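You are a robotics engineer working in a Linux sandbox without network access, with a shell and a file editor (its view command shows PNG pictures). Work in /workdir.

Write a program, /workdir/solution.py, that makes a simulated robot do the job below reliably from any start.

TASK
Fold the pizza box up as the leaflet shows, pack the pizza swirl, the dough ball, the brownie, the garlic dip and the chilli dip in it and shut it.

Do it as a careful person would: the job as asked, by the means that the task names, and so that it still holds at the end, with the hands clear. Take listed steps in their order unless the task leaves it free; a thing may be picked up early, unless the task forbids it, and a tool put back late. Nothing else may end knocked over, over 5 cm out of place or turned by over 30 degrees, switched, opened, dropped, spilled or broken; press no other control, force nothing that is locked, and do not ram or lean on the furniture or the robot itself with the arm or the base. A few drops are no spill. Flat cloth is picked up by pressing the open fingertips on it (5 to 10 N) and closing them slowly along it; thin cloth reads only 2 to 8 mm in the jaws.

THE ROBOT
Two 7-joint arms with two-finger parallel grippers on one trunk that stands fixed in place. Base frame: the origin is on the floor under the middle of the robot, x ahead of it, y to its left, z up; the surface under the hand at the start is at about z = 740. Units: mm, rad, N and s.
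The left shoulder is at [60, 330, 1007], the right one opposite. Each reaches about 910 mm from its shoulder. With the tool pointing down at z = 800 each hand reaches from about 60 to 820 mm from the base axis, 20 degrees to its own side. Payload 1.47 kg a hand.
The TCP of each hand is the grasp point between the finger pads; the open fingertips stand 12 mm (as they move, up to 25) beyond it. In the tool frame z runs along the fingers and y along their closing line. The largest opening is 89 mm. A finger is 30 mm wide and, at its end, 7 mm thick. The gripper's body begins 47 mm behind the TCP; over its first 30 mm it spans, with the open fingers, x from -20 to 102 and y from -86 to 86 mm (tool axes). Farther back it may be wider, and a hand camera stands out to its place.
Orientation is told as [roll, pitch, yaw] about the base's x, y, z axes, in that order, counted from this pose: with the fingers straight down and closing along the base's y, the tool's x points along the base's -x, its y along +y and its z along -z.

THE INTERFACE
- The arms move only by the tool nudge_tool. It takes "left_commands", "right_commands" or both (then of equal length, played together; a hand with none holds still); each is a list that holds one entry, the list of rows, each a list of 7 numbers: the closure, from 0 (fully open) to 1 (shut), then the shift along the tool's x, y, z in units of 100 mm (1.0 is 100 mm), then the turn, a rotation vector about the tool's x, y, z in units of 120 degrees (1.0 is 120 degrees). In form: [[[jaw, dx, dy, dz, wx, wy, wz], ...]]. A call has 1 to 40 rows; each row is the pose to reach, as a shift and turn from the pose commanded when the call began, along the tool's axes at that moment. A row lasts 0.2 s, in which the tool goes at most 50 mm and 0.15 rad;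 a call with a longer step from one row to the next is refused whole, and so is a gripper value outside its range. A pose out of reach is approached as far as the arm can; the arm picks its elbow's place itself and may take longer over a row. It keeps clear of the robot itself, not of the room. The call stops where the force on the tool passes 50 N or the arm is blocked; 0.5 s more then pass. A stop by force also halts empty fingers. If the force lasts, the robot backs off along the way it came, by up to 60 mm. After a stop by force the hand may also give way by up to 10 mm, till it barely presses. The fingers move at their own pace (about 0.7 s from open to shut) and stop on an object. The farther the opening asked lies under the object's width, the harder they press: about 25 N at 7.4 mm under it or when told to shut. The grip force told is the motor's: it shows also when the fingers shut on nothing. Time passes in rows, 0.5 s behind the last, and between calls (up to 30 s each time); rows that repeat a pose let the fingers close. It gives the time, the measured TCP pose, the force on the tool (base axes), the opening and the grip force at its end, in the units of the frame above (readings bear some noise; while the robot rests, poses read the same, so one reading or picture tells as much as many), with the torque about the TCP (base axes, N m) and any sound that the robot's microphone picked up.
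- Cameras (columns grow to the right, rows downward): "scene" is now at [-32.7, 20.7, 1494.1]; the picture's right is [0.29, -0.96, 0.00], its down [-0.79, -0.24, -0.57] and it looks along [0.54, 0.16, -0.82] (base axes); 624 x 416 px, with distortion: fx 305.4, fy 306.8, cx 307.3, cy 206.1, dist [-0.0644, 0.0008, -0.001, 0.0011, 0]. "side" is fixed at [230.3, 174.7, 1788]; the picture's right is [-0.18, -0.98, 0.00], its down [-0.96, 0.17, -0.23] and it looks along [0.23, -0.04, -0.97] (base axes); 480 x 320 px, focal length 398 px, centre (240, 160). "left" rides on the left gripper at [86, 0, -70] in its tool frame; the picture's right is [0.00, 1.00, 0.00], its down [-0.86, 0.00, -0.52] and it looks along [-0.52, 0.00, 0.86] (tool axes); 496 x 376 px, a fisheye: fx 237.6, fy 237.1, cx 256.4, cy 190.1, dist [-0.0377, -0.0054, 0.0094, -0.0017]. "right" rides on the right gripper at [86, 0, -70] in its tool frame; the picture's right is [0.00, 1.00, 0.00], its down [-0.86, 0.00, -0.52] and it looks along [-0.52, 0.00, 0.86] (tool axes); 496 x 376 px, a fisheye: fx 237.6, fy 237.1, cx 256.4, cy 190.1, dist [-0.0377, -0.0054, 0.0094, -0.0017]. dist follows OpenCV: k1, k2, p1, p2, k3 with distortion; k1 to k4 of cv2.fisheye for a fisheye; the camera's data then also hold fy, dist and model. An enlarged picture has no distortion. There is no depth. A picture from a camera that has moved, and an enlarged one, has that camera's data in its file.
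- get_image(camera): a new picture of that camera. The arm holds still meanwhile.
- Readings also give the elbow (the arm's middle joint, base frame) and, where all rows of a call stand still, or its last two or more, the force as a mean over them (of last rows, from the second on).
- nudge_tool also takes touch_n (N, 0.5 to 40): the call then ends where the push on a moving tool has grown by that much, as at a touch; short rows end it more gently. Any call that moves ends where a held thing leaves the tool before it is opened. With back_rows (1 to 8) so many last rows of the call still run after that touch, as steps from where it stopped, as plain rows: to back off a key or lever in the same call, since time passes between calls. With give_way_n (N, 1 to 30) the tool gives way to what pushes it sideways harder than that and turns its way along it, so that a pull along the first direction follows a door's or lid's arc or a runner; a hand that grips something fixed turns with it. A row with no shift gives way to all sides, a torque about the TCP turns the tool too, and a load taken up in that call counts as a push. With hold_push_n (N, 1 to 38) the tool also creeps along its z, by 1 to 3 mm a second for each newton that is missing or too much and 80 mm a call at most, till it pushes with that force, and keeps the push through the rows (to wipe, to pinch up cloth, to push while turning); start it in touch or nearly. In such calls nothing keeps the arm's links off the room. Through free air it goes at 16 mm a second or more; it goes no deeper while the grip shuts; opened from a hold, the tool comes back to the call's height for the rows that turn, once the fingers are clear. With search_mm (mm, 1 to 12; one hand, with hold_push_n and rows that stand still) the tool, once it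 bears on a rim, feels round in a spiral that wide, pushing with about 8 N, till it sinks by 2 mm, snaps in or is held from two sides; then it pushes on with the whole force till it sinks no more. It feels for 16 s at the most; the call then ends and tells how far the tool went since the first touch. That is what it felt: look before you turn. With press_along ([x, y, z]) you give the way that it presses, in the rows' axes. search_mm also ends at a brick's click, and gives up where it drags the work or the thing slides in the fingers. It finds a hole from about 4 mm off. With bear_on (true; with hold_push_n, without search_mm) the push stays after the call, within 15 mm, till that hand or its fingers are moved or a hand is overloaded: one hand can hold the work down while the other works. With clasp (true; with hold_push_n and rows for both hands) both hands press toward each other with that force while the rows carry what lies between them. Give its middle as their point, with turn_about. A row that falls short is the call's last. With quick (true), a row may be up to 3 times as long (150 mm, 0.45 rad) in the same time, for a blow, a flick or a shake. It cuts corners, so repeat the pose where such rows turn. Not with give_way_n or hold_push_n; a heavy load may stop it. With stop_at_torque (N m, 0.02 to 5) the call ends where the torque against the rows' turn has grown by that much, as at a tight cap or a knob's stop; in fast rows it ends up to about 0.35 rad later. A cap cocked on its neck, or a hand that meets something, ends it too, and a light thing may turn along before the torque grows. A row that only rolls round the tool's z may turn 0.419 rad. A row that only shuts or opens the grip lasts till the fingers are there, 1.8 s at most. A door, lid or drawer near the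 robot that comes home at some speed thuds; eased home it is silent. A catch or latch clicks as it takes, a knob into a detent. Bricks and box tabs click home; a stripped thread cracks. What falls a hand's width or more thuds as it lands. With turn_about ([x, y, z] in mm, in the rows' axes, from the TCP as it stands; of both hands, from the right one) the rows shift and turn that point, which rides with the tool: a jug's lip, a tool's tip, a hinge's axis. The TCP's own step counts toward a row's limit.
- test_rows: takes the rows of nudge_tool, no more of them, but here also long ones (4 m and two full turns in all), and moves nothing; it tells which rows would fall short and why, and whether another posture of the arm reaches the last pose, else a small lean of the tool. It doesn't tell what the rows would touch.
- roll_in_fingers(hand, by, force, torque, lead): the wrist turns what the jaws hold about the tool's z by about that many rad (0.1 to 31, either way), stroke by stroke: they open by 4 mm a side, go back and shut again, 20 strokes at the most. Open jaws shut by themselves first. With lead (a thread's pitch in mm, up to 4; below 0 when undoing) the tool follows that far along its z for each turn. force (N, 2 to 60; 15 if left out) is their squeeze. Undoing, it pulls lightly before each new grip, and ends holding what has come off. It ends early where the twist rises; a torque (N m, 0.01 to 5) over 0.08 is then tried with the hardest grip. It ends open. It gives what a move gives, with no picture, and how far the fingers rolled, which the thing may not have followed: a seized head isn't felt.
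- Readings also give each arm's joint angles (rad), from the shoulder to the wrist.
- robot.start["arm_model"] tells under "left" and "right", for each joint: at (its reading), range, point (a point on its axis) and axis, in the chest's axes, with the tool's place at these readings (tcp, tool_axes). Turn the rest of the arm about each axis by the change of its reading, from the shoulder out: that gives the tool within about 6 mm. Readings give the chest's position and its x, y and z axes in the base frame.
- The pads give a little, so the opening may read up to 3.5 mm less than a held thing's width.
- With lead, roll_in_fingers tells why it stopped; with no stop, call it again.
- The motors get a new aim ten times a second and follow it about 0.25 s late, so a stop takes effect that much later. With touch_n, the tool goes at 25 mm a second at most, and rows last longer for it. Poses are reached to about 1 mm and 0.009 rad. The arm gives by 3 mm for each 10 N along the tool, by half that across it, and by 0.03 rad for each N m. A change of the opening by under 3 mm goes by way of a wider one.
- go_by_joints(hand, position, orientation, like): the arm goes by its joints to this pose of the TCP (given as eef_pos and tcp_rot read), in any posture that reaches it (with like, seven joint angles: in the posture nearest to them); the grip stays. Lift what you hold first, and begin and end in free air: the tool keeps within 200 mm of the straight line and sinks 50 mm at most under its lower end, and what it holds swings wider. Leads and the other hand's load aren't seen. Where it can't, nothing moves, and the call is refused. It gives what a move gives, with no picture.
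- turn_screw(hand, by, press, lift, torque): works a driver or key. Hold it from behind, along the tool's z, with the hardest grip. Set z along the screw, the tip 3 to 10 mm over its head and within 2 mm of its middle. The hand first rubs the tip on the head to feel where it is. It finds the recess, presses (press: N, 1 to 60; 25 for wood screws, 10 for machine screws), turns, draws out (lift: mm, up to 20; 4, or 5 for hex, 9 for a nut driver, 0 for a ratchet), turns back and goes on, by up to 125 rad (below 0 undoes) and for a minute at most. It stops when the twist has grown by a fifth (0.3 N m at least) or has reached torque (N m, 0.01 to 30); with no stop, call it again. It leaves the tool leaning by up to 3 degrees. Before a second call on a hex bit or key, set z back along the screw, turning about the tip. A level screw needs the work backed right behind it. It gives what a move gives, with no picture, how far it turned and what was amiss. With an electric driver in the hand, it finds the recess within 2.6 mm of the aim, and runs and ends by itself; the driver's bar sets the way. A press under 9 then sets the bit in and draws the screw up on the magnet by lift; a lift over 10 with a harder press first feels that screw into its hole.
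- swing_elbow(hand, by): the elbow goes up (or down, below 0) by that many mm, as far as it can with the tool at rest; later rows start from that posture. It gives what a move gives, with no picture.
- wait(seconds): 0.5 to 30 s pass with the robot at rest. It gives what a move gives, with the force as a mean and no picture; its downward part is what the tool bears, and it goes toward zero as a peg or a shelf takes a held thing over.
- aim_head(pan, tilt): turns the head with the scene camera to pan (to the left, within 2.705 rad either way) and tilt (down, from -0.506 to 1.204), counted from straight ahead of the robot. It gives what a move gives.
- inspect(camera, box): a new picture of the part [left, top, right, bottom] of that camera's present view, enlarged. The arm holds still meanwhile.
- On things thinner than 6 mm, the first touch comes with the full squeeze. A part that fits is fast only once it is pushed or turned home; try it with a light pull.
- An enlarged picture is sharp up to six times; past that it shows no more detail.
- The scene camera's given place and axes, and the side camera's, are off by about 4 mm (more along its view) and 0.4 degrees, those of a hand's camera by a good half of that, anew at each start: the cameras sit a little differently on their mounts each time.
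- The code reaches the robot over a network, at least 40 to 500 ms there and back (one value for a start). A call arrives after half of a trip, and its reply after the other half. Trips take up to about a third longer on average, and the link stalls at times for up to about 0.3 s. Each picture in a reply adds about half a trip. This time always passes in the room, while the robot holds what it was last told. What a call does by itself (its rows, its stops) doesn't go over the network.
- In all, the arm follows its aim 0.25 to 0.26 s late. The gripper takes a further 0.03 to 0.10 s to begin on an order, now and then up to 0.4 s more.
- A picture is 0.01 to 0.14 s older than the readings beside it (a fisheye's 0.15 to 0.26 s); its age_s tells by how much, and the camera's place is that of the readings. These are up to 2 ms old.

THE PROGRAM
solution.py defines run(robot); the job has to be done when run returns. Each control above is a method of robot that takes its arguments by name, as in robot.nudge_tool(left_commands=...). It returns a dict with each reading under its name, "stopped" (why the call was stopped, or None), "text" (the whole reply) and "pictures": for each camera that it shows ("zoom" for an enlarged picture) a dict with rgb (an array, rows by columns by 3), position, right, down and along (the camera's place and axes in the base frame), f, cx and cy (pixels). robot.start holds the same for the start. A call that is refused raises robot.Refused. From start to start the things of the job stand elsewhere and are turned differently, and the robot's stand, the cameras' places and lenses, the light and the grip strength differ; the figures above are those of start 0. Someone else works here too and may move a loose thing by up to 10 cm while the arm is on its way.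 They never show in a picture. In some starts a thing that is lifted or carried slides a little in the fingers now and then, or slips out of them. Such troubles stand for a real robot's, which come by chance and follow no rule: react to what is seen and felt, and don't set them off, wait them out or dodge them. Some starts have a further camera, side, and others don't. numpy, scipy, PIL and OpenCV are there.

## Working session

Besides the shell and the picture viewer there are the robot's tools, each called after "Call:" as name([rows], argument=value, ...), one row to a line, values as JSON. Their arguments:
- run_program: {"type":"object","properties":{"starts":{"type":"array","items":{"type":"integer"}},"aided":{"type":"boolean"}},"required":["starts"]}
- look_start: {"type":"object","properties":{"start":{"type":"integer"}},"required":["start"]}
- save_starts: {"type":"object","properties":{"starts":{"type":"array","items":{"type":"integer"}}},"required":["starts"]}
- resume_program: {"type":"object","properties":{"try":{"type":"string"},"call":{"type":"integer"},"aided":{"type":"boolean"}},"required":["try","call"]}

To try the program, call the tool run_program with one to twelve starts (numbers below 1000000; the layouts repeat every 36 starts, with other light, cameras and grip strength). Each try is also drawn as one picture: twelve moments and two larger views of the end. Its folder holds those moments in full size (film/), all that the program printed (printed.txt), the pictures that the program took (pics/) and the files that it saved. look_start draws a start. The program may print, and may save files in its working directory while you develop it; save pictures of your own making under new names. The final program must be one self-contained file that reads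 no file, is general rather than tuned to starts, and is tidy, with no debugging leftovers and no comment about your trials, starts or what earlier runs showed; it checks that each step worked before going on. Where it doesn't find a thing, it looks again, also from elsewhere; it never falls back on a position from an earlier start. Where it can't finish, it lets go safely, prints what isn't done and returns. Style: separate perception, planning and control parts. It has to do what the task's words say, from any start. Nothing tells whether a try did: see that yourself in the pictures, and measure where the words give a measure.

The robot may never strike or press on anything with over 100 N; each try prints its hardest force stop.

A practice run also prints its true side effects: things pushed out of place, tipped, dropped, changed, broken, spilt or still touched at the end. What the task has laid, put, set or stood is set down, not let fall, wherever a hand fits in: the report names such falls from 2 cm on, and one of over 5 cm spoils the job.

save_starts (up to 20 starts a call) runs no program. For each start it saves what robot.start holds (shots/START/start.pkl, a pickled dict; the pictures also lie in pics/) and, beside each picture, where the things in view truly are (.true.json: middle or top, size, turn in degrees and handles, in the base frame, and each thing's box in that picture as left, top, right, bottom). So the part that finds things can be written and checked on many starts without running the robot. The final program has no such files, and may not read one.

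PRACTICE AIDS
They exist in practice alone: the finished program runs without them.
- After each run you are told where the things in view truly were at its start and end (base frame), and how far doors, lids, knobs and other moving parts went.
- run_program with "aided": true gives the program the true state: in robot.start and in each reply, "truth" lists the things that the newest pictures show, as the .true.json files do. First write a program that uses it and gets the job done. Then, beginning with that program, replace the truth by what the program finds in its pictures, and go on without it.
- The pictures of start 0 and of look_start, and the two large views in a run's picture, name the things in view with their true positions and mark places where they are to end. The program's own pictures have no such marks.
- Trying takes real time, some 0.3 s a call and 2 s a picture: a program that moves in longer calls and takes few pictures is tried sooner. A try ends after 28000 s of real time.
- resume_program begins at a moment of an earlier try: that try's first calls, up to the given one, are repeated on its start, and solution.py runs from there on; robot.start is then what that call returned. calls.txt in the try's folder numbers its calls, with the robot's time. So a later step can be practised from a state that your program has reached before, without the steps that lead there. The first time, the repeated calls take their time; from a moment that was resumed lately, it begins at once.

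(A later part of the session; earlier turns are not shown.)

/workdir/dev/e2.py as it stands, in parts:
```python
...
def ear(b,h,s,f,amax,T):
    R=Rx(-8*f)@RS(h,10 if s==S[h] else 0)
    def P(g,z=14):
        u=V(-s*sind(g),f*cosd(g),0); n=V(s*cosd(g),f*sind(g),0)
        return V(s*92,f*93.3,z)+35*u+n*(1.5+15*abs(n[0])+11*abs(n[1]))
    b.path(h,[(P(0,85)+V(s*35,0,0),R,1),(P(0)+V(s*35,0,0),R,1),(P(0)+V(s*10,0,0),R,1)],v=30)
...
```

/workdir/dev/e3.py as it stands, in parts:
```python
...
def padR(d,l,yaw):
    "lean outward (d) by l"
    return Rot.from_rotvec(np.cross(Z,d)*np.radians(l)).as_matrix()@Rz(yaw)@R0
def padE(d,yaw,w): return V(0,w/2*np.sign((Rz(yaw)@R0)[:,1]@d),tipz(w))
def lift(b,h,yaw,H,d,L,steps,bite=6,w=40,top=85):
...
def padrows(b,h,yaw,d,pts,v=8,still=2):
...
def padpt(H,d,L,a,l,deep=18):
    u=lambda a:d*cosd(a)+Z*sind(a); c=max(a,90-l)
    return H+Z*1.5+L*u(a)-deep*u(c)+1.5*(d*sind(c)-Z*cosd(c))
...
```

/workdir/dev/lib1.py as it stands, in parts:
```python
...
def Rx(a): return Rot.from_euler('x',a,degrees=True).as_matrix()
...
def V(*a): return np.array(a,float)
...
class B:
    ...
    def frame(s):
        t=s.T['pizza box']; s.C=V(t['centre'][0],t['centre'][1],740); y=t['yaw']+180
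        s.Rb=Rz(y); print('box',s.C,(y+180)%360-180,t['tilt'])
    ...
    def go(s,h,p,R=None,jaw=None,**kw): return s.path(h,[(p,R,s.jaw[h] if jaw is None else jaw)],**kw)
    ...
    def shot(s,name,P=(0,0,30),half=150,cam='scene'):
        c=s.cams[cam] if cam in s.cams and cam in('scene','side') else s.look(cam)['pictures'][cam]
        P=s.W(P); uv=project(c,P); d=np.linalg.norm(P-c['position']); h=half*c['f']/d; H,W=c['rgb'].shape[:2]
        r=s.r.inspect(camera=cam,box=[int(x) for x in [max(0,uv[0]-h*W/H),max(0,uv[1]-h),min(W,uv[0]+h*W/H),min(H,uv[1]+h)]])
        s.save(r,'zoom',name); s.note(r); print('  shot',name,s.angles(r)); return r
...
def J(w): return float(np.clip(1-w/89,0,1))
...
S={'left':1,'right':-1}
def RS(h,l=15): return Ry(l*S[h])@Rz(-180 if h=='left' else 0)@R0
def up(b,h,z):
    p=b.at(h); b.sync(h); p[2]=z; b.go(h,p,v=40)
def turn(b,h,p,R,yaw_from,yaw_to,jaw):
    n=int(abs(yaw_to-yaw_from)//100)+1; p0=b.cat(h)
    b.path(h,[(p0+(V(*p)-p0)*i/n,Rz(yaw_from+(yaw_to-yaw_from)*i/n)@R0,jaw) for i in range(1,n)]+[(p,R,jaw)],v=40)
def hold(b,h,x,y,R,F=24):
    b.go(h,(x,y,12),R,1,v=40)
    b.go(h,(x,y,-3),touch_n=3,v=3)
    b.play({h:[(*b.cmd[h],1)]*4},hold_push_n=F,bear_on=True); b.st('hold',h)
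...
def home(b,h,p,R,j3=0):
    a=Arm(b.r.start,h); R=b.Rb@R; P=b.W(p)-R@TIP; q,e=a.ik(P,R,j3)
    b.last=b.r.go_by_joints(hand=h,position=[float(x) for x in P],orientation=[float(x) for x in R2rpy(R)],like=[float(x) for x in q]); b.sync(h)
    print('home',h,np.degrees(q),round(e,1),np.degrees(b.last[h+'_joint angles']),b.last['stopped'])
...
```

```bash
cd /workdir; cat dev/e2.py; echo ------; cat dev/e3.py; echo -----; head -60 runs/026_start2/printed.txt
```

```text
def sides1(b):
    Y=-20; w=40
    RL=lambda h,l:Ry(l*S[h])@Rz(-90)@R0
    E={h:V(0,w/2*S[h],tipz(w)) for h in HS}
    def both(wps,v=3,**kw): return b.play({h:b.plan(h,[((S[h]*x,Y,z+dz[h]),RL(h,l),J(w)) for x,z,l in wps],E[h],v) for h in HS},**kw)
    def st(tag): print(tag,b.last['t'],*[x for h in HS for x in(h[0],b.at(h,E[h]),b.F(h),b.last[h+'_width'])],b.angles())
    dz={h:0 for h in HS}
    home(b,'right',(-155,Y-60,170),RL('right',8))
    b.shot('s0',(0,0,0),130,'side')
    home(b,'left',(120,Y+100,220),RL('left',8))
    both([(153,12,8)],30)
    for h in HS:
        b.go(h,(S[h]*153,Y,-5),off=E[h],touch_n=3,v=2); dz[h]=b.cat(h,E[h])[2]
    both([(150,-2,8),(146,-2,8),(146,-2,8)],2)
    both([(139,-2,8)]*3,2); st('139')
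    xa=144.4
    for a,P,l in [(9,10,8),(9,16,8),(10,21,8),(15,22,8),(22,20,8),(30,15,8),(42,11,8),(55,8,8),(66,6,8),(50,3,8),(35,0,8)]:
        x=91.5+53*cosd(a); pl={}; Pm=(b.F('left')[0]-b.F('right')[0])/2
        for h in HS:
            c=b.cat(h,E[h]); m=b.at(h,E[h])
            c[0]+=S[h]*(x-xa-(P-Pm)*0.7); c[2]+=53*sind(a)+0.5-m[2]-S[h]*0.2*(P-Pm)
            pl[h]=b.plan(h,[(c,RL(h,l))]*3,E[h],2)
        b.play(pl); xa=x
        if a==66: st(f'a{a}'); jo(b)
    both([(150,35,8)],5); st('free')
def wall(b,h,amax,T):
    s=S[h]; E=V(-15,0,23); R=RS(h,15); Y=0
    P=lambda a,r=38:(s*(91.5+r*cosd(a)+1.5*sind(a)),Y,1.5+r*sind(a)-1.5*cosd(a))
    b.path(h,[((s*158,Y,70),R,1),((s*158,Y,17),R,1),((s*142,Y,15),R,1)],E,v=30)
    b.path(h,[(P(a),R,1) for a in range(30,amax+1,5)]+[(P(amax),R,1)]*2,E,v=5); b.st('wall',h,E); b.last=b.r.wait(seconds=T)
    b.path(h,[(P(a),R,1) for a in range(amax,59,-10)]+[((s*125,Y,40),R,1),((s*125,Y,85),R,1)],E,v=12)
def ear(b,h,s,f,amax,T):
    R=Rx(-8*f)@RS(h,10 if s==S[h] else 0)
    def P(g,z=14):
        u=V(-s*sind(g),f*cosd(g),0); n=V(s*cosd(g),f*sind(g),0)
        return V(s*92,f*93.3,z)+35*u+n*(1.5+15*abs(n[0])+11*abs(n[1]))
    b.path(h,[(P(0,85)+V(s*35,0,0),R,1),(P(0)+V(s*35,0,0),R,1),(P(0)+V(s*10,0,0),R,1)],v=30)
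    b.path(h,[(P(g),R,1) for g in range(0,amax+1,10)]+[(P(amax),R,1)]*2,v=8); b.st('ear',h); b.last=b.r.wait(seconds=T)
    b.path(h,[(P(g),R,1) for g in range(amax,69,-10)]+[(P(70)+V(0,f*25,0),R,1),(P(70,85)+V(0,f*25,0),R,1)],v=15); pass
def sides2(b):
    for h in HS: up(b,h,90)
    turn(b,'left',(160,0,90),RS('left'),-90,-180,1); turn(b,'right',(-120,0,90),RS('right'),-90,0,1)
    b.shot('s0',(0,0,0),150,'side')
    b.go('right',(-25,0,70)); hold(b,'right',-25,0,RS('right'))
    wall(b,'left',135,9)
    up(b,'right',75); b.go('right',(-140,0,75))
    b.go('left',(25,0,85)); hold(b,'left',25,0,RS('left')); b.frame()
    wall(b,'right',135,8)
    ear(b,'right',-1,-1,150,8)
    up(b,'left',85); b.go('left',(140,0,85))
    b.go('right',(-10,-30,85),Rx(10)@RS('right')); hold(b,'right',-10,-30,Rx(10)@RS('right')); b.frame()
    ear(b,'left',1,-1,155,5); ear(b,'left',1,1,155,5); ear(b,'left',-1,1,155,5)
    b.shot('s1',(0,0,20),150); b.shot('s0',(0,40,0),150,'side')
------
Z=V(0,0,1)
def padR(d,l,yaw):
    "lean outward (d) by l"
    return Rot.from_rotvec(np.cross(Z,d)*np.radians(l)).as_matrix()@Rz(yaw)@R0
def padE(d,yaw,w): return V(0,w/2*np.sign((Rz(yaw)@R0)[:,1]@d),tipz(w))
def lift(b,h,yaw,H,d,L,steps,bite=6,w=40,top=85):
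    H=V(*H); d=V(*d); R=padR(d,8,yaw); E=padE(d,yaw,w)
    b.path(h,[(H+d*(L+12)+Z*top,R,J(w)),(H+d*(L+10)+Z*10,R,J(w))],E,v=30)
    b.go(h,H+d*(L+9)-Z*5,off=E,touch_n=3,v=2); z0=b.cat(h,E)[2]
    b.path(h,[(H+d*(L+4)+Z*(z0-2),R)]+[(H+d*(L-bite)+Z*(z0-2),R)]*3,E,v=2); b.st('edge',h,E)
    u=lambda a:d*cosd(a)+Z*sind(a); t=lambda a:-d*sind(a)+Z*cosd(a)
    for a,P in steps:
        m=b.at(h,E)-H; c=b.cat(h,E)-H; f=b.F(h); r=np.hypot(m@d,m[2]); a0=np.degrees(np.arctan2(m[2],m@d))
        rad=(c-m)@u(a0)-(0.4*(P-f@u(a0)) if m[2]>3 else 0); tan=(c-m)@t(a0) if m[2]>3 else 1
        n=int(np.ceil(np.radians(abs(a-a0))*r/5))
        b.path(h,[(H+u(x)*(r+rad)+t(x)*tan,R) for x in list(np.linspace(a0,a,n+1)[1:])+[a,a]],E,v=8); b.st(f'a{a}',h,E)
    b.go(h,H+u(a)*L+d*20+Z*3,off=E)
def padrows(b,h,yaw,d,pts,v=8,still=2):
    "pts: (point of outer pad corner, w, lean)"
    out=[]; w0=89*(1-b.jaw[h]); z=b.ori(h)[:,2]; q0=np.r_[b.cat(h,padE(d,yaw,w0)),w0,np.degrees(np.arctan2(-z@d,-z[2]))]
    for p,w,l in pts:
        q=np.r_[p,w,l]; n=int(max(1,np.ceil(np.linalg.norm((q-q0)[:4])/v),np.ceil(abs(q[4]-q0[4])/7)))
        for i in range(1,n+1):
            x=q0+(q-q0)*i/n; R=padR(d,x[4],yaw); out.append((x[:3]-R@padE(d,yaw,x[3]),R,x[3]))
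        q0=q
    r=b.play({h:raw(b,h,out+[out[-1]]*still)})
    if 'click' in r['text']: print('   ',[l for l in r['text'].split('\n') if 'click' in l])
def padpt(H,d,L,a,l,deep=18):
    u=lambda a:d*cosd(a)+Z*sind(a); c=max(a,90-l)
    return H+Z*1.5+L*u(a)-deep*u(c)+1.5*(d*sind(c)-Z*cosd(c))
def front(b):
    h='left'; yaw=-180; d=V(0,1,0); H=V(0,151,0)
    def st(tag): w=b.last[h+'_width']; b.st(tag+' w%.0f f%.0f'%(w,b.last[h+'_finger_force']),h,padE(d,yaw,w))
    rows=lambda pts,**kw:padrows(b,h,yaw,d,pts,**kw)
    lift(b,h,yaw,H,d,55.7,[(8,10),(16,12),(26,12),(38,10),(52,8),(66,6),(50,3),(35,0)],bite=8); st('free')
    rows([((0,215,8),40,20),((0,200,8),40,20)])
    rows([(padpt(H,d,55,a,20),40,20) for a in range(30,91,10)]); st('90')
    rows([(padpt(H,d,55,a,20),40,20) for a in range(100,141,10)]); st('140'); b.shot('s1',(0,120,30),110)
    b.last=b.r.wait(seconds=6)
    rows([(padpt(H,d,55,a,20),40,20) for a in range(130,69,-10)]+[((0,180,36),89,8)]); st('rest')
    H=V(0,96.5,0)
    lift(b,h,yaw,H,d,55,[(8,10),(18,12),(30,11),(45,9),(60,7),(45,3),(30,0)],bite=8,w=89,top=30); st('free'); b.shot('s2',(0,120,30),110)
def roll(b):
    h='left'; yaw=-180; d=V(0,1,0); H=V(0,96.5,0)
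    def st(tag): w=b.last[h+'_width']; b.st(tag+' w%.0f f%.0f'%(w,b.last[h+'_finger_force']),h,padE(d,yaw,w))
    rows=lambda pts,**kw:padrows(b,h,yaw,d,pts,**kw)
    rows([((0,160,8),89,25),((0,145,8),89,25)])
    rows([(padpt(H,d,53,a,l,14),89,l) for a,l in [(30,25),(40,28),(50,32),(60,36)]]); st('60')
    rows([(padpt(H,d,53,a,l,12),89,l) for a,l in [(70,40),(80,45),(90,45)]]); st('90'); b.shot('s3',(0,100,30),110)
    for z,w,l in [(42,55,45),(42,48,30),(40,44,15),(36,38,5),(30,30,0),(22,22,0),(15,15,0),(12,8,0),(12,0,0)]:
        rows([((0,97.5 if w>10 else 94+w/2,z),w,l)],v=5); st('nut')
        if w in(44,22): b.shot(f's4_{w}',(0,100,30),110)
    rows([((0,108,12),30,0)]); rows([((0,108,90),30,0)],v=20); st('end'); b.shot('s5',(0,100,30),110)
def run(robot):
    b=B(robot); b.frame(); sides1(b); b.frame(); sides2(b); b.frame(); b.shot('s0',(0,110,0),90,'side'); front(b); b.frame(); roll(b)
-----
box [477. 122. 740.] 2.0 0
home right [ 57.2  -4.7   0.  129.1  -8.4  51.3 -29.8] 0.0 [ 55.2  -4.7   2.1 129.1  -8.5  51.3 -29.7] None
  shot s0  @477,122,741 y2 t0
home left [ 12.1  22.1   0.   83.8   2.   81.8 103.7] 0.0 [ 12.8  22.1  -0.8  83.9   2.   81.8 103.6] None
139 16.5 l [143.2 -18.9   1.1] [7.1 0.6 0.2] 40.9 r [-143.   -19.1    0.9] [-6.5 -1.   6.5] 41.5  @477,123,742 y2 t0
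a66 37.5 l [ 75.  -13.2  49.8] [ 19.8   2.9 -14.1] 35.5 r [-74.6 -12.1  49.9] [-19.7  -3.   14.2] 39.9  @463,121,742 y3 t0
   q [ 22.  26.   1. 107.   4.  54. 113.] [ 51.  24.   2. 113. -15.  35. -28.]
free 47.0 l [150.6 -20.7  35.4] [ 0.3 -0.   0.4] 39.8 r [-149.3  -20.5   35.4] [ 0.2 -0.2  0.1] 40.4  @463,121,742 y3 t0
box [463. 121. 740.] 3.0 0
  shot s0  @463,121,742 y3 t0
hold t=60.3 r [-21.2   5.    6.2] F [-4.6 -3.6 16.1] |  @467,124,741 y3 t0
wall t=67.6 l [65.7  0.6 29.7] F [-0.   0.1 -0.4] |  @467,124,741 y3 t0
  !! off by right 16.4 []
hold t=88.4 l [25.1  1.1  5.8] F [-5.   4.9 20.4] |  @468,124,741 y3 t0
box [468. 124. 740.] 3.0 0
wall t=95.7 r [-66.    0.4  30.6] F [-0.   0.  -0.1] |  @468,123,741 y3 t0
ear t=114.9 r [-57.5 -72.7  14.9] F [ 0.  -0.  -0.1] |  @468,123,741 y3 t0
  !! off by left 13.8 []
hold t=135.4 r [ -4.8 -23.9   6.3] F [-4.1 -3.5 15.6] |  @472,127,741 y3 t0
box [472. 127. 740.] 3.0 0
ear t=143.5 l [ 59.8 -69.7  14.1] F [0.9 0.2 0. ] |  @473,128,741 y3 t0
ear t=161.1 l [59.3 70.8 14.1] F [-0.5  1.2 -0.3] |  @473,128,741 y3 t0
ear t=178.1 l [-58.9  71.5  14.5] F [ 0.3  0.1 -0.4] |  @473,128,741 y3 t0
  shot s1  @473,129,741 y3 t0
  shot s0  @473,129,741 y3 t0
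box [473. 129. 740.] 3.0 0
  shot s0  @473,129,741 y3 t0
edge t=194.5 l [  1.3 205.4   0.8] F [-0.1 10.2  3.6] |  @473,129,741 y3 t0
a8 t=195.8 l [  1.5 204.7   8.3] F [ 1.1 10.3  0.8] | f1=1 f2=3 f3=3 @473,129,741 y3 t0
a16 t=197.2 l [  1.4 203.7  13.3] F [ 0.  11.7  1.4] | f1=2 f2=5 f3=5 @473,128,741 y3 t0
a26 t=198.7 l [  1.2 200.4  23.6] F [ 0.2 12.7  2.8] | f1=2 f2=11 f3=11 @473,128,741 y3 t0
a38 t=200.3 l [  1.5 194.6  33.3] F [ 0.1 10.7  3.9] | f1=1 f2=18 f3=17 @473,128,741 y3 t0
a52 t=201.8 l [  1.4 185.5  42.7] F [-1.5 10.2  7.3] | f2=24 f3=27 @473,128,741 y3 t0
a66 t=203.4 l [  1.3 172.5  51.1] F [-0.7  6.3  6.4] | f2=25 f3=43 @473,128,741 y3 t0
a50 t=205.1 l [  1. 186.  43.] F [0.5 2.8 0.8] | f2=18 f3=33 @473,128,741 y3 t0
a35 t=206.9 l [  1.1 196.   32.7] F [0.1 0.1 0.2] | f2=9 f3=18 @474,128,741 y3 t0
free w40 f0 t=207.7 l [  0.3 217.7  35.4] F [-0.4 -0.5  0.5] | f2=9 f3=18 @474,128,741 y3 t0
90 w41 f3 t=213.0 l [  0.8 156.3  39.8] F [0.  6.1 2. ] | f1=9 f2=29 f3=47 @474,128,741 y3 t0
140 w40 f1 t=214.9 l [  1.1 125.8  27.7] F [-0.1  3.7  1.5] | f1=5 f2=34 f3=112 @474,128,741 y3 t0
  shot s1 f1=5 f2=34 f3=112 @474,128,741 y3 t0
rest w89 f0 t=225.6 l [  0.5 180.4  35.9] F [0.1 0.1 0.1] | f1=1 f2=16 f3=65 @474,128,741 y3 t0
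edge t=231.4 l [  1.3 154.    1. ] F [ 1.  16.   3.1] | f2=19 f3=70 @474,127,741 y3 t0
a8 t=232.8 l [  1.5 152.8   7.3] F [ 0.9 15.2  1.4] | f1=6 f2=21 f3=70 @474,127,741 y3 t0
a18 t=234.3 l [  1.6 150.8  16.2] F [ 0.7 14.   1.3] | f1=15 f2=21 f3=70 @474,126,741 y3 t0
a30 t=235.8 l [  1.5 145.5  28.2] F [ 0.3 11.8  3.4] | f1=27 f2=21 f3=67 @474,126,741 y3 t0
a45 t=237.4 l [  1.3 137.4  39.7] F [-0.7 10.3  5.6] | f1=41 f2=21 f3=66 @474,126,741 y3 t0
a60 t=239.2 l [  1.5 124.7  50.2] F [-2.8  7.8  8. ] | f1=57 f2=20 f3=66 @474,126,741 y3 t0
a45 t=240.9 l [  1.2 135.6  41.1] F [1.  2.6 0.6] | f1=45 f2=18 f3=66 @474,126,741 y3 t0
a30 t=242.7 l [  0.9 145.1  29.5] F [ 0.2  0.6 -0.2] | f1=30 f2=16 f3=66 @474,126,741 y3 t0
free w89 f0 t=243.4 l [ -0.1 164.9  30.4] F [-1.4 -0.3  0.5] | f1=26 f2=16 f3=66 @474,126,741 y3 t0
  shot s2 f1=26 f2=16 f3=66 @474,126,741 y3 t0
box [474. 126. 740.] 3.0 0
60 w89 f0 t=248.4 l [  0.4 118.6  34.1] F [-0.8  3.  -1.5] | f1=58 f2=16 f3=66 @475,127,741 y3 t0
90 w89 f1 t=250.0 l [ 1.  98.8 42.3] F [-1.   2.8 -0.9] | f1=88 f2=16 f3=66 @475,127,741 y3 t0
  shot s3 f1=88 f2=16 f3=66 @475,127,741 y3 t0
nut w56 f1 t=252.6 l [ 0.7 99.  41.7] F [0.8 1.9 0.8] | f1=88 f2=16 f3=66 @475,127,741 y3 t0
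nut w48 f1 t=254.3 l [ 0.1 99.  41.7] F [-0.7  1.3  0.4] | f1=88 f2=17 f3=69 @475,127,741 y3 t0
nut w44 f1 t=256.4 l [ 1.  99.  40.3] F [0.  1.  1.5] | f1=89 f2=20 f3=85 @475,127,741 y3 t0
  shot s4_44 f1=89 f2=20 f3=85 @475,127,741 y3 t0
nut w38 f1 t=258.6 l [ 1.  98.6 36. ] F [-0.5  0.6  2.2] | f1=90 f2=24 f3=100 @475,127,741 y3 t0
```

```bash
cd /workdir; python3 - <<'E'
import json,glob
f=sorted(glob.glob('shots/2/pics/*scene*.true.json'))[0]
d=json.load(open(f))
d=d if isinstance(d,list) else d.get('things',d)
for t in d: print(json.dumps(t)[:330])
E
head -30 runs/024_start2/printed.txt; tail -12 runs/026_start2/printed.txt
```

```text
{"name": "pizza box", "centre": [477.0, 122.0, 741.0], "size": [183.0, 193.0, 3.0], "yaw": -178.0, "tilt": 0, "foot_top_z": [740.0, 743.0], "box": [325, 192, 418, 272]}
{"name": "pizza swirl", "centre": [456.0, 439.0, 761.0], "size": [53.0, 53.0, 23.0], "yaw": 77.0, "tilt": 0, "foot_top_z": [750.0, 773.0], "box": [257, 176, 277, 194]}
{"name": "pizza box inside", "top": [477.0, 121.0, 743.0], "size": [156.0, 156.0], "yaw": -178.0}
{"name": "dough ball", "centre": [549.0, 418.0, 764.0], "size": [46.0, 46.0, 29.0], "yaw": 117.0, "tilt": 0, "foot_top_z": [750.0, 779.0], "box": [282, 160, 297, 174]}
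{"name": "brownie", "centre": [642.0, 397.0, 760.0], "size": [48.0, 42.0, 21.0], "yaw": 85.0, "tilt": 0, "foot_top_z": [750.0, 771.0], "box": [301, 140, 321, 158]}
{"name": "garlic dip", "centre": [519.0, 504.0, 762.0], "size": [47.0, 47.0, 24.0], "yaw": -103.0, "tilt": 0, "foot_top_z": [750.0, 774.0], "box": [252, 155, 268, 170]}
{"name": "chilli dip", "centre": [613.0, 483.0, 762.0], "size": [47.0, 47.0, 24.0], "yaw": -83.0, "tilt": 0, "foot_top_z": [750.0, 774.0], "box": [274, 138, 289, 153]}
{"name": "pizza box back wall", "centre": [481.0, -1.0, 741.0], "moves": "turns", "axis": [-1.0, -0.03, 0.0], "pivot": [480.0, 26.0, 741.0], "now": -0.0, "shut_open": [90.0, 0.0], "box": [397, 216, 437, 280]}
{"name": "pizza box right back ear", "centre": [363.0, -4.0, 741.0], "handles": [[368.0, -26.0, 741.0]], "moves": "turns", "axis": [-1.0, -0.03, 0.0], "pivot": [361.0, 26.0, 741.0], "now": 0.0, "shut_open": [90.0, 0.0], "box": [389, 271, 419, 296]}
{"name": "pizza box lid", "centre": [484.0, -119.0, 741.0], "moves": "turns", "axis": [-1.0, -0.03, 0.0], "pivot": [482.0, -27.0, 741.0], "now": 0.0, "shut_open": [90.0, 0.0], "box": [418, 225, 506, 313]}
{"name": "pizza box left back ear", "centre": [599.0, 3.0, 741.0], "handles": [[589.0, -20.0, 741.0]], "moves": "turns", "axis": [-1.0, -0.03, 0.0], "pivot": [599.0, 33.0, 741.0], "now": 0.0, "shut_open": [90.0, 0.0], "box": [417, 202, 442, 223]}
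{"name": "pizza box right side", "centre": [359.0, 119.0, 741.0], "moves": "turns", "axis": [-0.03, 1.0, 0.0], "pivot": [386.0, 120.0, 741.0], "now": 0.0, "shut_open": [90.0, 0.0], "box": [317, 241, 396, 290]}
{"name": "pizza box right lid wing", "centre": [377.0, -126.0, 741.0], "handles": [[361.0, -138.0, 741.0]], "moves": "turns", "axis": [-0.03, 1.0, 0.0], "pivot": [397.0, -121.0, 741.0], "now": 0.0, "shut_open": [90.0, 0.0], "box": [420, 279, 493, 325]}
{"name": "pizza box left side", "centre": [595.0, 126.0, 741.0], "moves": "turns", "axis": [0.03, -1.0, 0.0], "pivot": [569.0, 125.0, 741.0], "now": 0.0, "shut_open": [90.0, 0.0], "box": [353, 179, 422, 216]}
{"name": "pizza box left lid wing", "centre": [592.0, -119.0, 741.0], "handles": [[609.0, -131.0, 741.0]], "moves": "turns", "axis": [0.03, -1.0, 0.0], "pivot": [571.0, -116.0, 741.0], "now": 0.0, "shut_open": [90.0, 0.0], "box": [439, 219, 504, 251]}
{"name": "white serving board", "centre": [558.0, 457.0, 745.0], "size": [145.0, 300.0, 10.0], "yaw": -103.0, "tilt": 0, "foot_top_z": [740.0, 750.0], "box": [228, 129, 330, 206]}
box [477. 122. 740.] 2.0 0
home right [ 57.2  -4.7   0.  129.1  -8.4  51.3 -29.8] 0.0 [ 55.2  -4.7   2.1 129.1  -8.5  51.3 -29.7] None
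  shot s0  @477,122,741 y2 t0
home left [ 12.1  22.1   0.   83.8   2.   81.8 103.7] 0.0 [ 12.3  22.2  -0.2  83.7   1.9  81.9 103.6] None
139 15.6 l [143.1 -19.5   1.1] [ 7.4 -0.2  0. ] 41.1 r [-143.3  -19.7    0.9] [-6.4 -2.3  7. ] 41.6  @477,123,742 y2 t0
a66 32.0 l [112.8 -18.2  49.1] [6.7 2.1 4.4] 41.2 r [-111.1  -18.7   49.2] [-7.6 -1.1  7. ] 40.7 Ls=64 Rs=66 @477,124,741 y2 t0
   q [ 21.  32.   1.  98.   3.  57. 113.] [ 51.  22.   4. 116. -11.  38. -29.]
free 38.9 l [151.  -19.8  36.1] [-0.2 -0.8 -0.2] 40.0 r [-149.9  -20.4   35.3] [0.3 0.4 0.4] 39.5 Ls=30 Rs=27 @475,122,741 y2 t0
box [475. 122. 740.] 2.0 0
  shot s0 Ls=30 Rs=27 @475,122,741 y2 t0
hold t=52.6 r [-21.7   3.3   6.1] F [-3.8 -3.4 14.4] | Ls=30 Rs=27 @478,125,741 y2 t0
wall t=59.9 l [68.6 -0.5 31. ] F [ 6.2 -0.   2. ] | Lbe=-1 Lfe=-1 Ls=135 Rs=27 @478,126,741 y2 t0
  !! off by right 14.5 []
hold t=81.2 l [25.8 -2.3  5.9] F [-4.2  3.8 17.4] | Lbe=-1 Lfe=-1 Ls=80 Rs=27 @478,125,741 y2 t0
box [478. 125. 740.] 2.0 0
wall t=88.3 r [-66.6  -0.7  32.2] F [-3.7 -1.3  2. ] | Lbe=-1 Lfe=-1 Ls=80 Rs=130 @480,124,741 y2 t0
ear t=107.7 r [-56.7 -73.1  15.4] F [ 0.5 -0.1  0.2] | Lbe=-1 Lfe=-1 Ls=80 Rbe=145 Rs=75 @480,124,741 y2 t0
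   q [  6.  31.  18. 109.  -4.  53.  28.] [  34.   22.   11.  129.  -16.   18. -122.]
  !! off by left 13.4 []
hold t=128.8 r [ -6.6 -26.5   6.5] F [-3.8 -3.8 13.5] | Lbe=-1 Lfe=-1 Ls=80 Rbe=86 Rs=74 @482,127,741 y2 t0
box [482. 127. 740.] 2.0 0
ear t=137.1 l [ 59.  -69.8  14. ] F [-1.1 -0.5  0.6] | Lbe=147 Ls=77 Rbe=86 Rs=74 @483,128,741 y2 t0
   q [21. 41. 11. 90. -9. 63. 38.] [  37.   31.    9.  117.  -27.   16. -113.]
ear t=155.5 l [59.3 70.  14.8] F [-0.9  1.1  0.2] | Lbe=85 Lfe=148 Ls=77 Rbe=86 Rs=74 @484,129,741 y2 t0
   q [ -0.  27.  12. 114.   6.  48.   8.] [  37.   32.    9.  116.  -27.   15. -113.]
ear t=172.5 l [-58.3  70.9  14.7] F [ 0.1  0.5 -0.6] | Lbe=85 Ls=76 Rbe=86 Rfe=149 Rs=75 @484,129,741 y2 t0
   q [  1.   5.  17. 149.  14.  24.   7.] [  37.   32.    9.  116.  -27.   15. -113.]
  shot s1 Lbe=85 Ls=76 Rbe=86 Rfe=87 Rs=75 @484,129,741 y2 t0
  shot s0 Lbe=85 Ls=76 Rbe=86 Rfe=87 Rs=75 @484,129,741 y2 t0
box [484. 129. 740.] 2.0 0
nut w38 f1 t=258.6 l [ 1.  98.6 36. ] F [-0.5  0.6  2.2] | f1=90 f2=24 f3=100 @475,127,741 y3 t0
  !! stopped stopped in row 3 (left hand): the held thing left the tool; the commanded pose is now the measured one
nut w30 f3 t=259.7 l [ 1.6 97.6 33.5] F [ 1.5  1.1 -0.3] | f1=92 f2=26 f3=110 @475,127,741 y3 t0
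  !! stopped stopped in row 5 (left hand): the held thing left the tool; the commanded pose is now the measured one
nut w26 f2 t=261.1 l [ 1.8 98.  26.9] F [0.4 1.6 5.5] | f1=92 f2=27 f3=121 @475,127,741 y3 t0
  shot s4_22 f1=92 f2=27 f3=121 @475,127,741 y3 t0
  !! stopped stopped in row 4 (left hand): the held thing left the tool; the commanded pose is now the measured one
nut w16 f4 t=262.6 l [ 2. 98. 20.] F [ 1.1  4.4 -1.6] | f1=92 f2=28 f3=138 @475,127,741 y3 t0
nut w9 f3 t=264.2 l [ 2.2 98.2 16.1] F [-0.   4.   6.1] | f1=92 f2=26 f3=150 @475,127,741 y3 t0
nut w6 f28 t=265.9 l [ 2.3 98.7 15.9] F [0.3 7.7 7.4] | f1=90 f2=26 f3=154 @475,127,741 y3 t0
end w30 f0 t=270.8 l [  1.7 106.3  92.3] F [-0.2  0.2  0.6] | f1=53 f2=16 f3=88 @475,127,741 y3 t0
  shot s5 f1=53 f2=16 f3=88 @475,127,741 y3 t0
```

```bash
cd /workdir; python3 - <<'E'
import json,glob
for s in range(36):
    T={}
    for f in sorted(glob.glob(f'shots/{s}/pics/*.true.json')):
        d=json.load(open(f)); d=d if isinstance(d,list) else d.get('things',d)
        for t in d: T[t['name']]=t
    b=T['pizza box']; w=T.get('white serving board',{})
    o=[(k,[int(x) for x in (t.get('centre') or t.get('top'))[:2]]) for k,t in T.items() if not k.startswith('pizza') and k not in('dough ball','brownie','garlic dip','chilli dip','white serving board')]
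    print(s,b['centre'][:2],(b['yaw']+360)%360-180,w.get('centre',[0,0])[:2],o)
E
```

```text
0 [399.0, 62.0] -8.0 [0, 0] []
1 [437.0, 176.0] -3.0 [460.0, 528.0] []
2 [477.0, 122.0] 2.0 [558.0, 457.0] []
3 [368.0, 184.0] 4.0 [527.0, 543.0] []
4 [465.0, 97.0] -33.0 [0, 0] []
5 [372.0, 111.0] 20.0 [0, 0] []
6 [328.0, 257.0] -1.0 [384.0, 545.0] []
7 [382.0, 185.0] 3.0 [449.0, 480.0] []
8 [447.0, 235.0] 18.0 [0, 0] []
9 [453.0, 91.0] -23.0 [465.0, 436.0] []
10 [452.0, 175.0] 26.0 [461.0, 546.0] []
11 [464.0, 122.0] -15.0 [471.0, 474.0] []
12 [509.0, 207.0] -36.0 [0, 0] []
13 [413.0, 51.0] -13.0 [449.0, 429.0] []
14 [464.0, 190.0] -26.0 [447.0, 523.0] []
15 [418.0, 288.0] 12.0 [0, 0] []
16 [450.0, 133.0] 15.0 [496.0, 487.0] []
17 [371.0, 189.0] 15.0 [0, 0] []
18 [477.0, 170.0] 8.0 [0, 0] []
19 [617.0, 192.0] -1.0 [543.0, 539.0] []
20 [459.0, 193.0] -9.0 [0, 0] []
21 [412.0, 179.0] 22.0 [427.0, 533.0] []
22 [535.0, 128.0] 4.0 [505.0, 420.0] []
23 [427.0, 260.0] -10.0 [0, 0] []
24 [484.0, 167.0] -3.0 [0, 0] []
25 [652.0, 48.0] -34.0 [0, 0] []
26 [418.0, 114.0] 11.0 [420.0, 478.0] []
27 [468.0, 181.0] 25.0 [549.0, 548.0] []
28 [416.0, 133.0] -17.0 [441.0, 513.0] []
29 [472.0, 131.0] -32.0 [462.0, 476.0] []
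30 [369.0, 121.0] 18.0 [442.0, 488.0] []
31 [374.0, 210.0] -1.0 [515.0, 576.0] []
32 [482.0, 163.0] -3.0 [383.0, 527.0] []
33 [511.0, 159.0] -10.0 [536.0, 478.0] []
34 [552.0, 252.0] -25.0 [460.0, 601.0] []
35 [468.0, 215.0] -17.0 [535.0, 577.0] []
```

View /workdir/lay0.png

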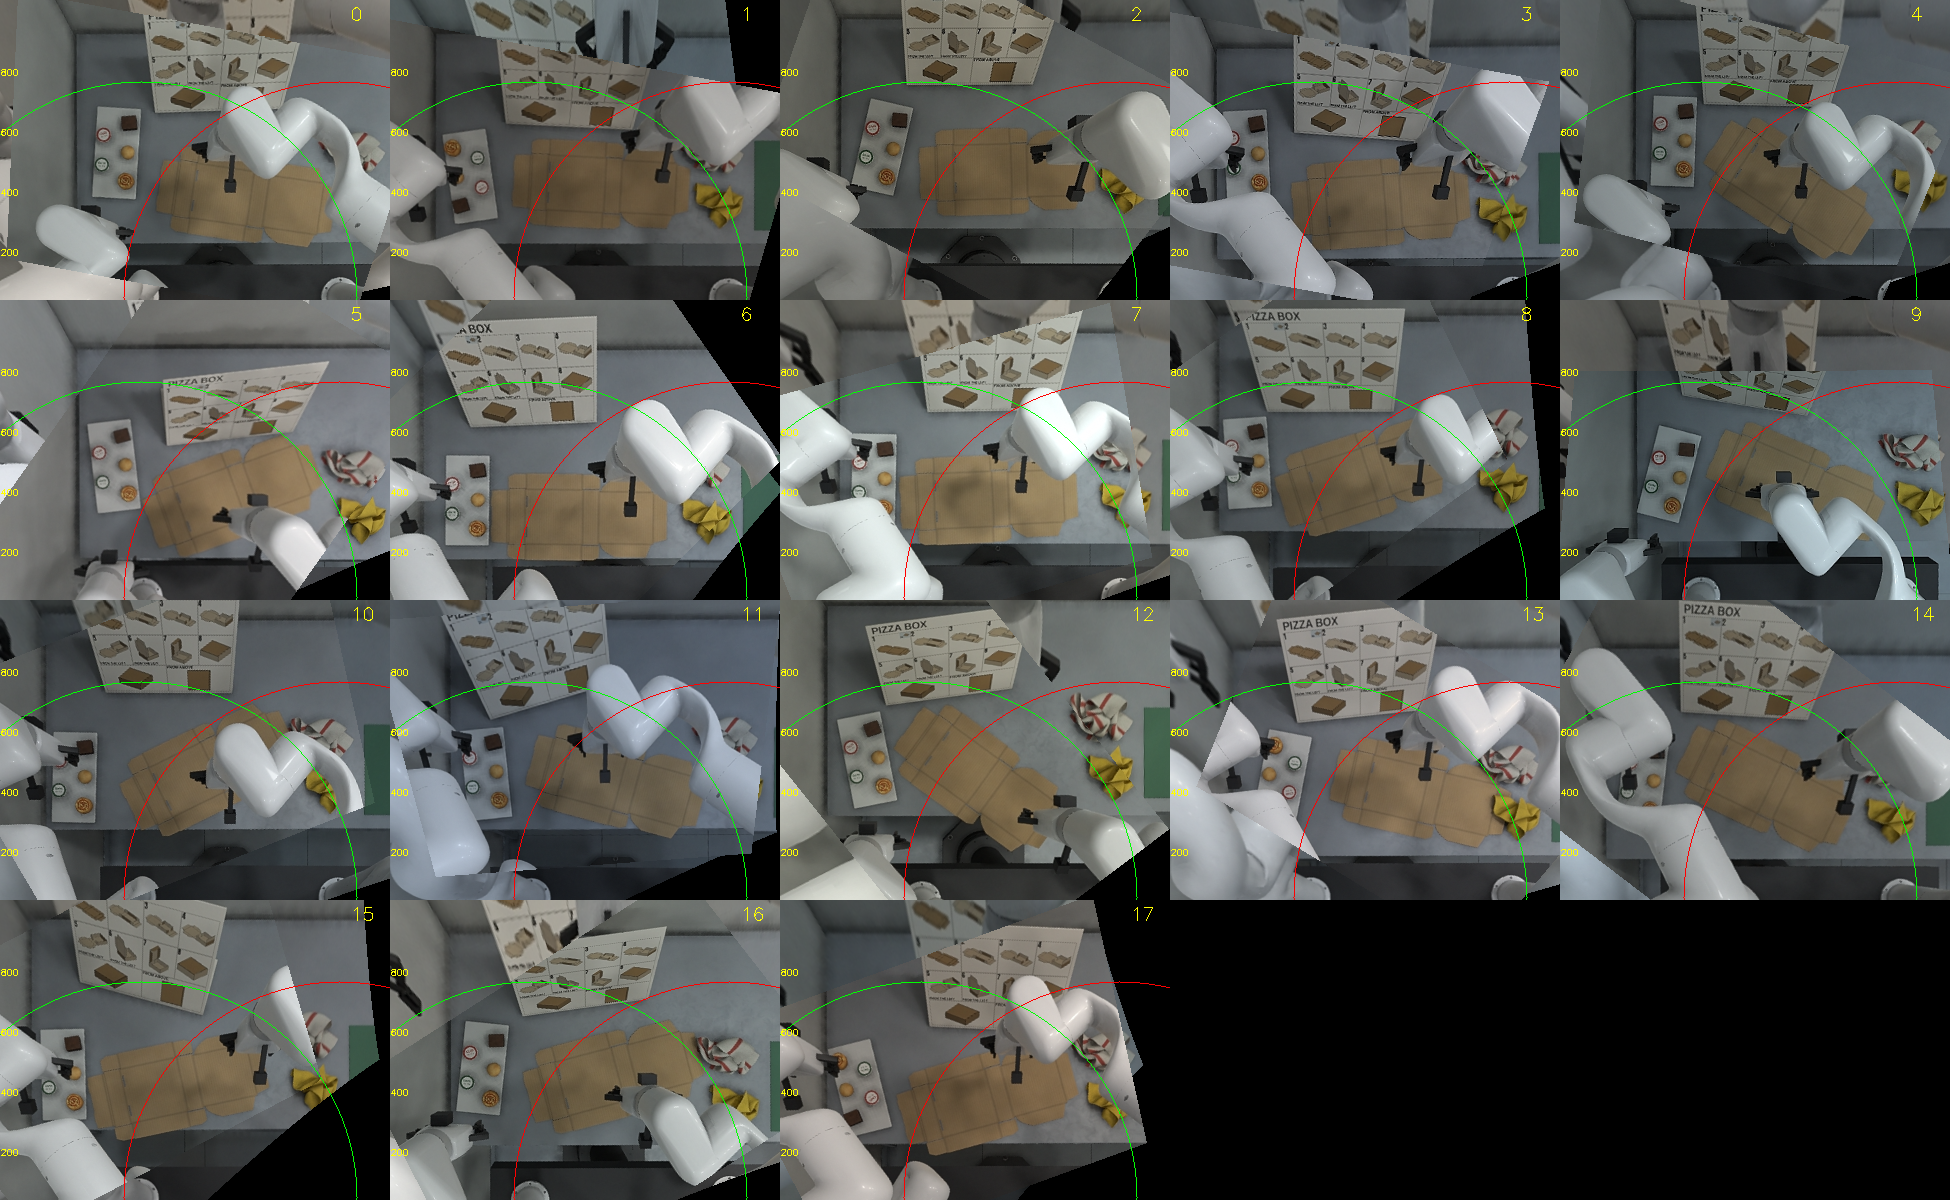

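```bash
cd /workdir; python3 - <<'E'
s=open('dev/e3.py').read()
i=s.index('def front(b)')
open('dev/lib2.py','w').write(s[:i])
s=open('dev/e2.py').read()
open('dev/lib2.py','a').write(s[s.index('def ear('):s.index('def sides2')])
E
cat > dev/e4.py <<'E'
LIFT=[(8,10),(16,12),(26,12),(38,10),(52,8),(64,6),(50,3),(35,0)]
def pst(b,h,yaw,d,tag): w=b.last[h+'_width']; b.st(tag+' w%.0f f%.0f'%(w,b.last[h+'_finger_force']),h,padE(d,yaw,w))
def wall(b,h):
    yaw=-90; d=V(S[h],0,0); H=d*91.5
    rows=lambda pts,**kw:padrows(b,h,yaw,d,pts,**kw)
    lift(b,h,yaw,H,d,52.9,LIFT,bite=8)
    rows([(H+d*62+Z*8,40,20),(H+d*47+Z*8,40,20)])
    rows([(padpt(H,d,53,a,20,15),40,20) for a in range(30,141,10)]); pst(b,h,yaw,d,'140')
    b.last=b.r.wait(seconds=8); pst(b,h,yaw,d,'140')
    rows([(padpt(H,d,53,a,20,15),40,20) for a in range(130,69,-10)]+[(H+d*35+Z*40,40,20),(H+d*35+Z*90,40,15)],v=15); pst(b,h,yaw,d,'rest')
def sides(b):
    home(b,'right',(-60,-30,170),RS('right'))
    home(b,'left',(150,60,200),padR(V(1,0,0),8,-90))
    b.shot('s0',(0,0,0),150,'side')
    hold(b,'right',-25,0,RS('right')); b.frame()
    wall(b,'left')
    up(b,'right',90); turn(b,'right',(-150,0,90),padR(V(-1,0,0),8,-90),0,-90,J(40))
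    turn(b,'left',(25,0,90),RS('left'),-90,-180,1); hold(b,'left',25,0,RS('left')); b.frame()
    wall(b,'right')
    turn(b,'right',(-150,-110,90),RS('right'),-90,0,1)
    ear(b,'right',-1,-1,150,6)
    up(b,'left',85); b.go('left',(140,0,85))
    b.go('right',(-10,-30,85),Rx(10)@RS('right')); hold(b,'right',-10,-30,Rx(10)@RS('right')); b.frame()
    ear(b,'left',1,-1,155,5); ear(b,'left',1,1,155,5); ear(b,'left',-1,1,155,5)
    b.shot('s1',(0,0,20),150); b.shot('s0',(0,110,0),90,'side')
def front(b):
    h='left'; yaw=-180; d=V(0,1,0); H=V(0,151,0)
    st=lambda tag:pst(b,h,yaw,d,tag)
    rows=lambda pts,**kw:padrows(b,h,yaw,d,pts,**kw)
    lift(b,h,yaw,H,d,55.7,LIFT,bite=8); st('free')
    rows([((0,215,8),40,20),((0,200,8),40,20)])
    rows([(padpt(H,d,55,a,20),40,20) for a in range(30,91,10)]); st('90')
    for a in range(100,131,10): rows([(padpt(H,d,55,a,20),40,20)]); st(str(a))
    b.shot('s1',(0,120,30),110)
    b.last=b.r.wait(seconds=6)
    rows([(padpt(H,d,55,a,20),40,20) for a in range(120,69,-10)]+[((0,180,36),89,8)]); st('rest')
    H=V(0,96.5,0)
    lift(b,h,yaw,H,d,55,[(8,10),(18,12),(30,11),(45,9),(60,7),(45,3),(30,0)],bite=8,w=89,top=30); st('free'); b.shot('s2',(0,120,30),110)
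def roll(b):
    h='left'; yaw=-180; d=V(0,1,0); H=V(0,96.5,0)
    st=lambda tag:pst(b,h,yaw,d,tag)
    rows=lambda pts,**kw:padrows(b,h,yaw,d,pts,**kw)
    rows([((0,160,8),89,25),((0,145,8),89,25)])
    rows([(padpt(H,d,53,a,l,14),89,l) for a,l in [(30,25),(40,28),(50,32),(60,36)]]); st('60')
    rows([(padpt(H,d,53,a,l,12),89,l) for a,l in [(70,40),(80,45),(90,45)]]); st('90'); b.shot('s3',(0,100,30),110)
    for z,w,l in [(42,55,45),(42,48,30),(40,44,15),(36,38,5),(30,30,0),(22,22,0),(22,15,0),(22,8,0),(22,0,0)]:
        rows([((0,97.5 if w>10 else 93+w/2,z),w,l)],v=5); st('nut')
        if w in(44,22,0): b.shot(f's4_{w}',(0,100,30),110)
    rows([((0,108,22),30,0)]); rows([((0,108,90),30,0)],v=20); st('end'); b.shot('s5',(0,100,30),110)
def run(robot):
    b=B(robot); b.frame(); sides(b); b.frame(); front(b); b.frame(); roll(b)
E
cat dev/lib1.py dev/lib2.py dev/e4.py > solution.py
```

```text
(no output)
```

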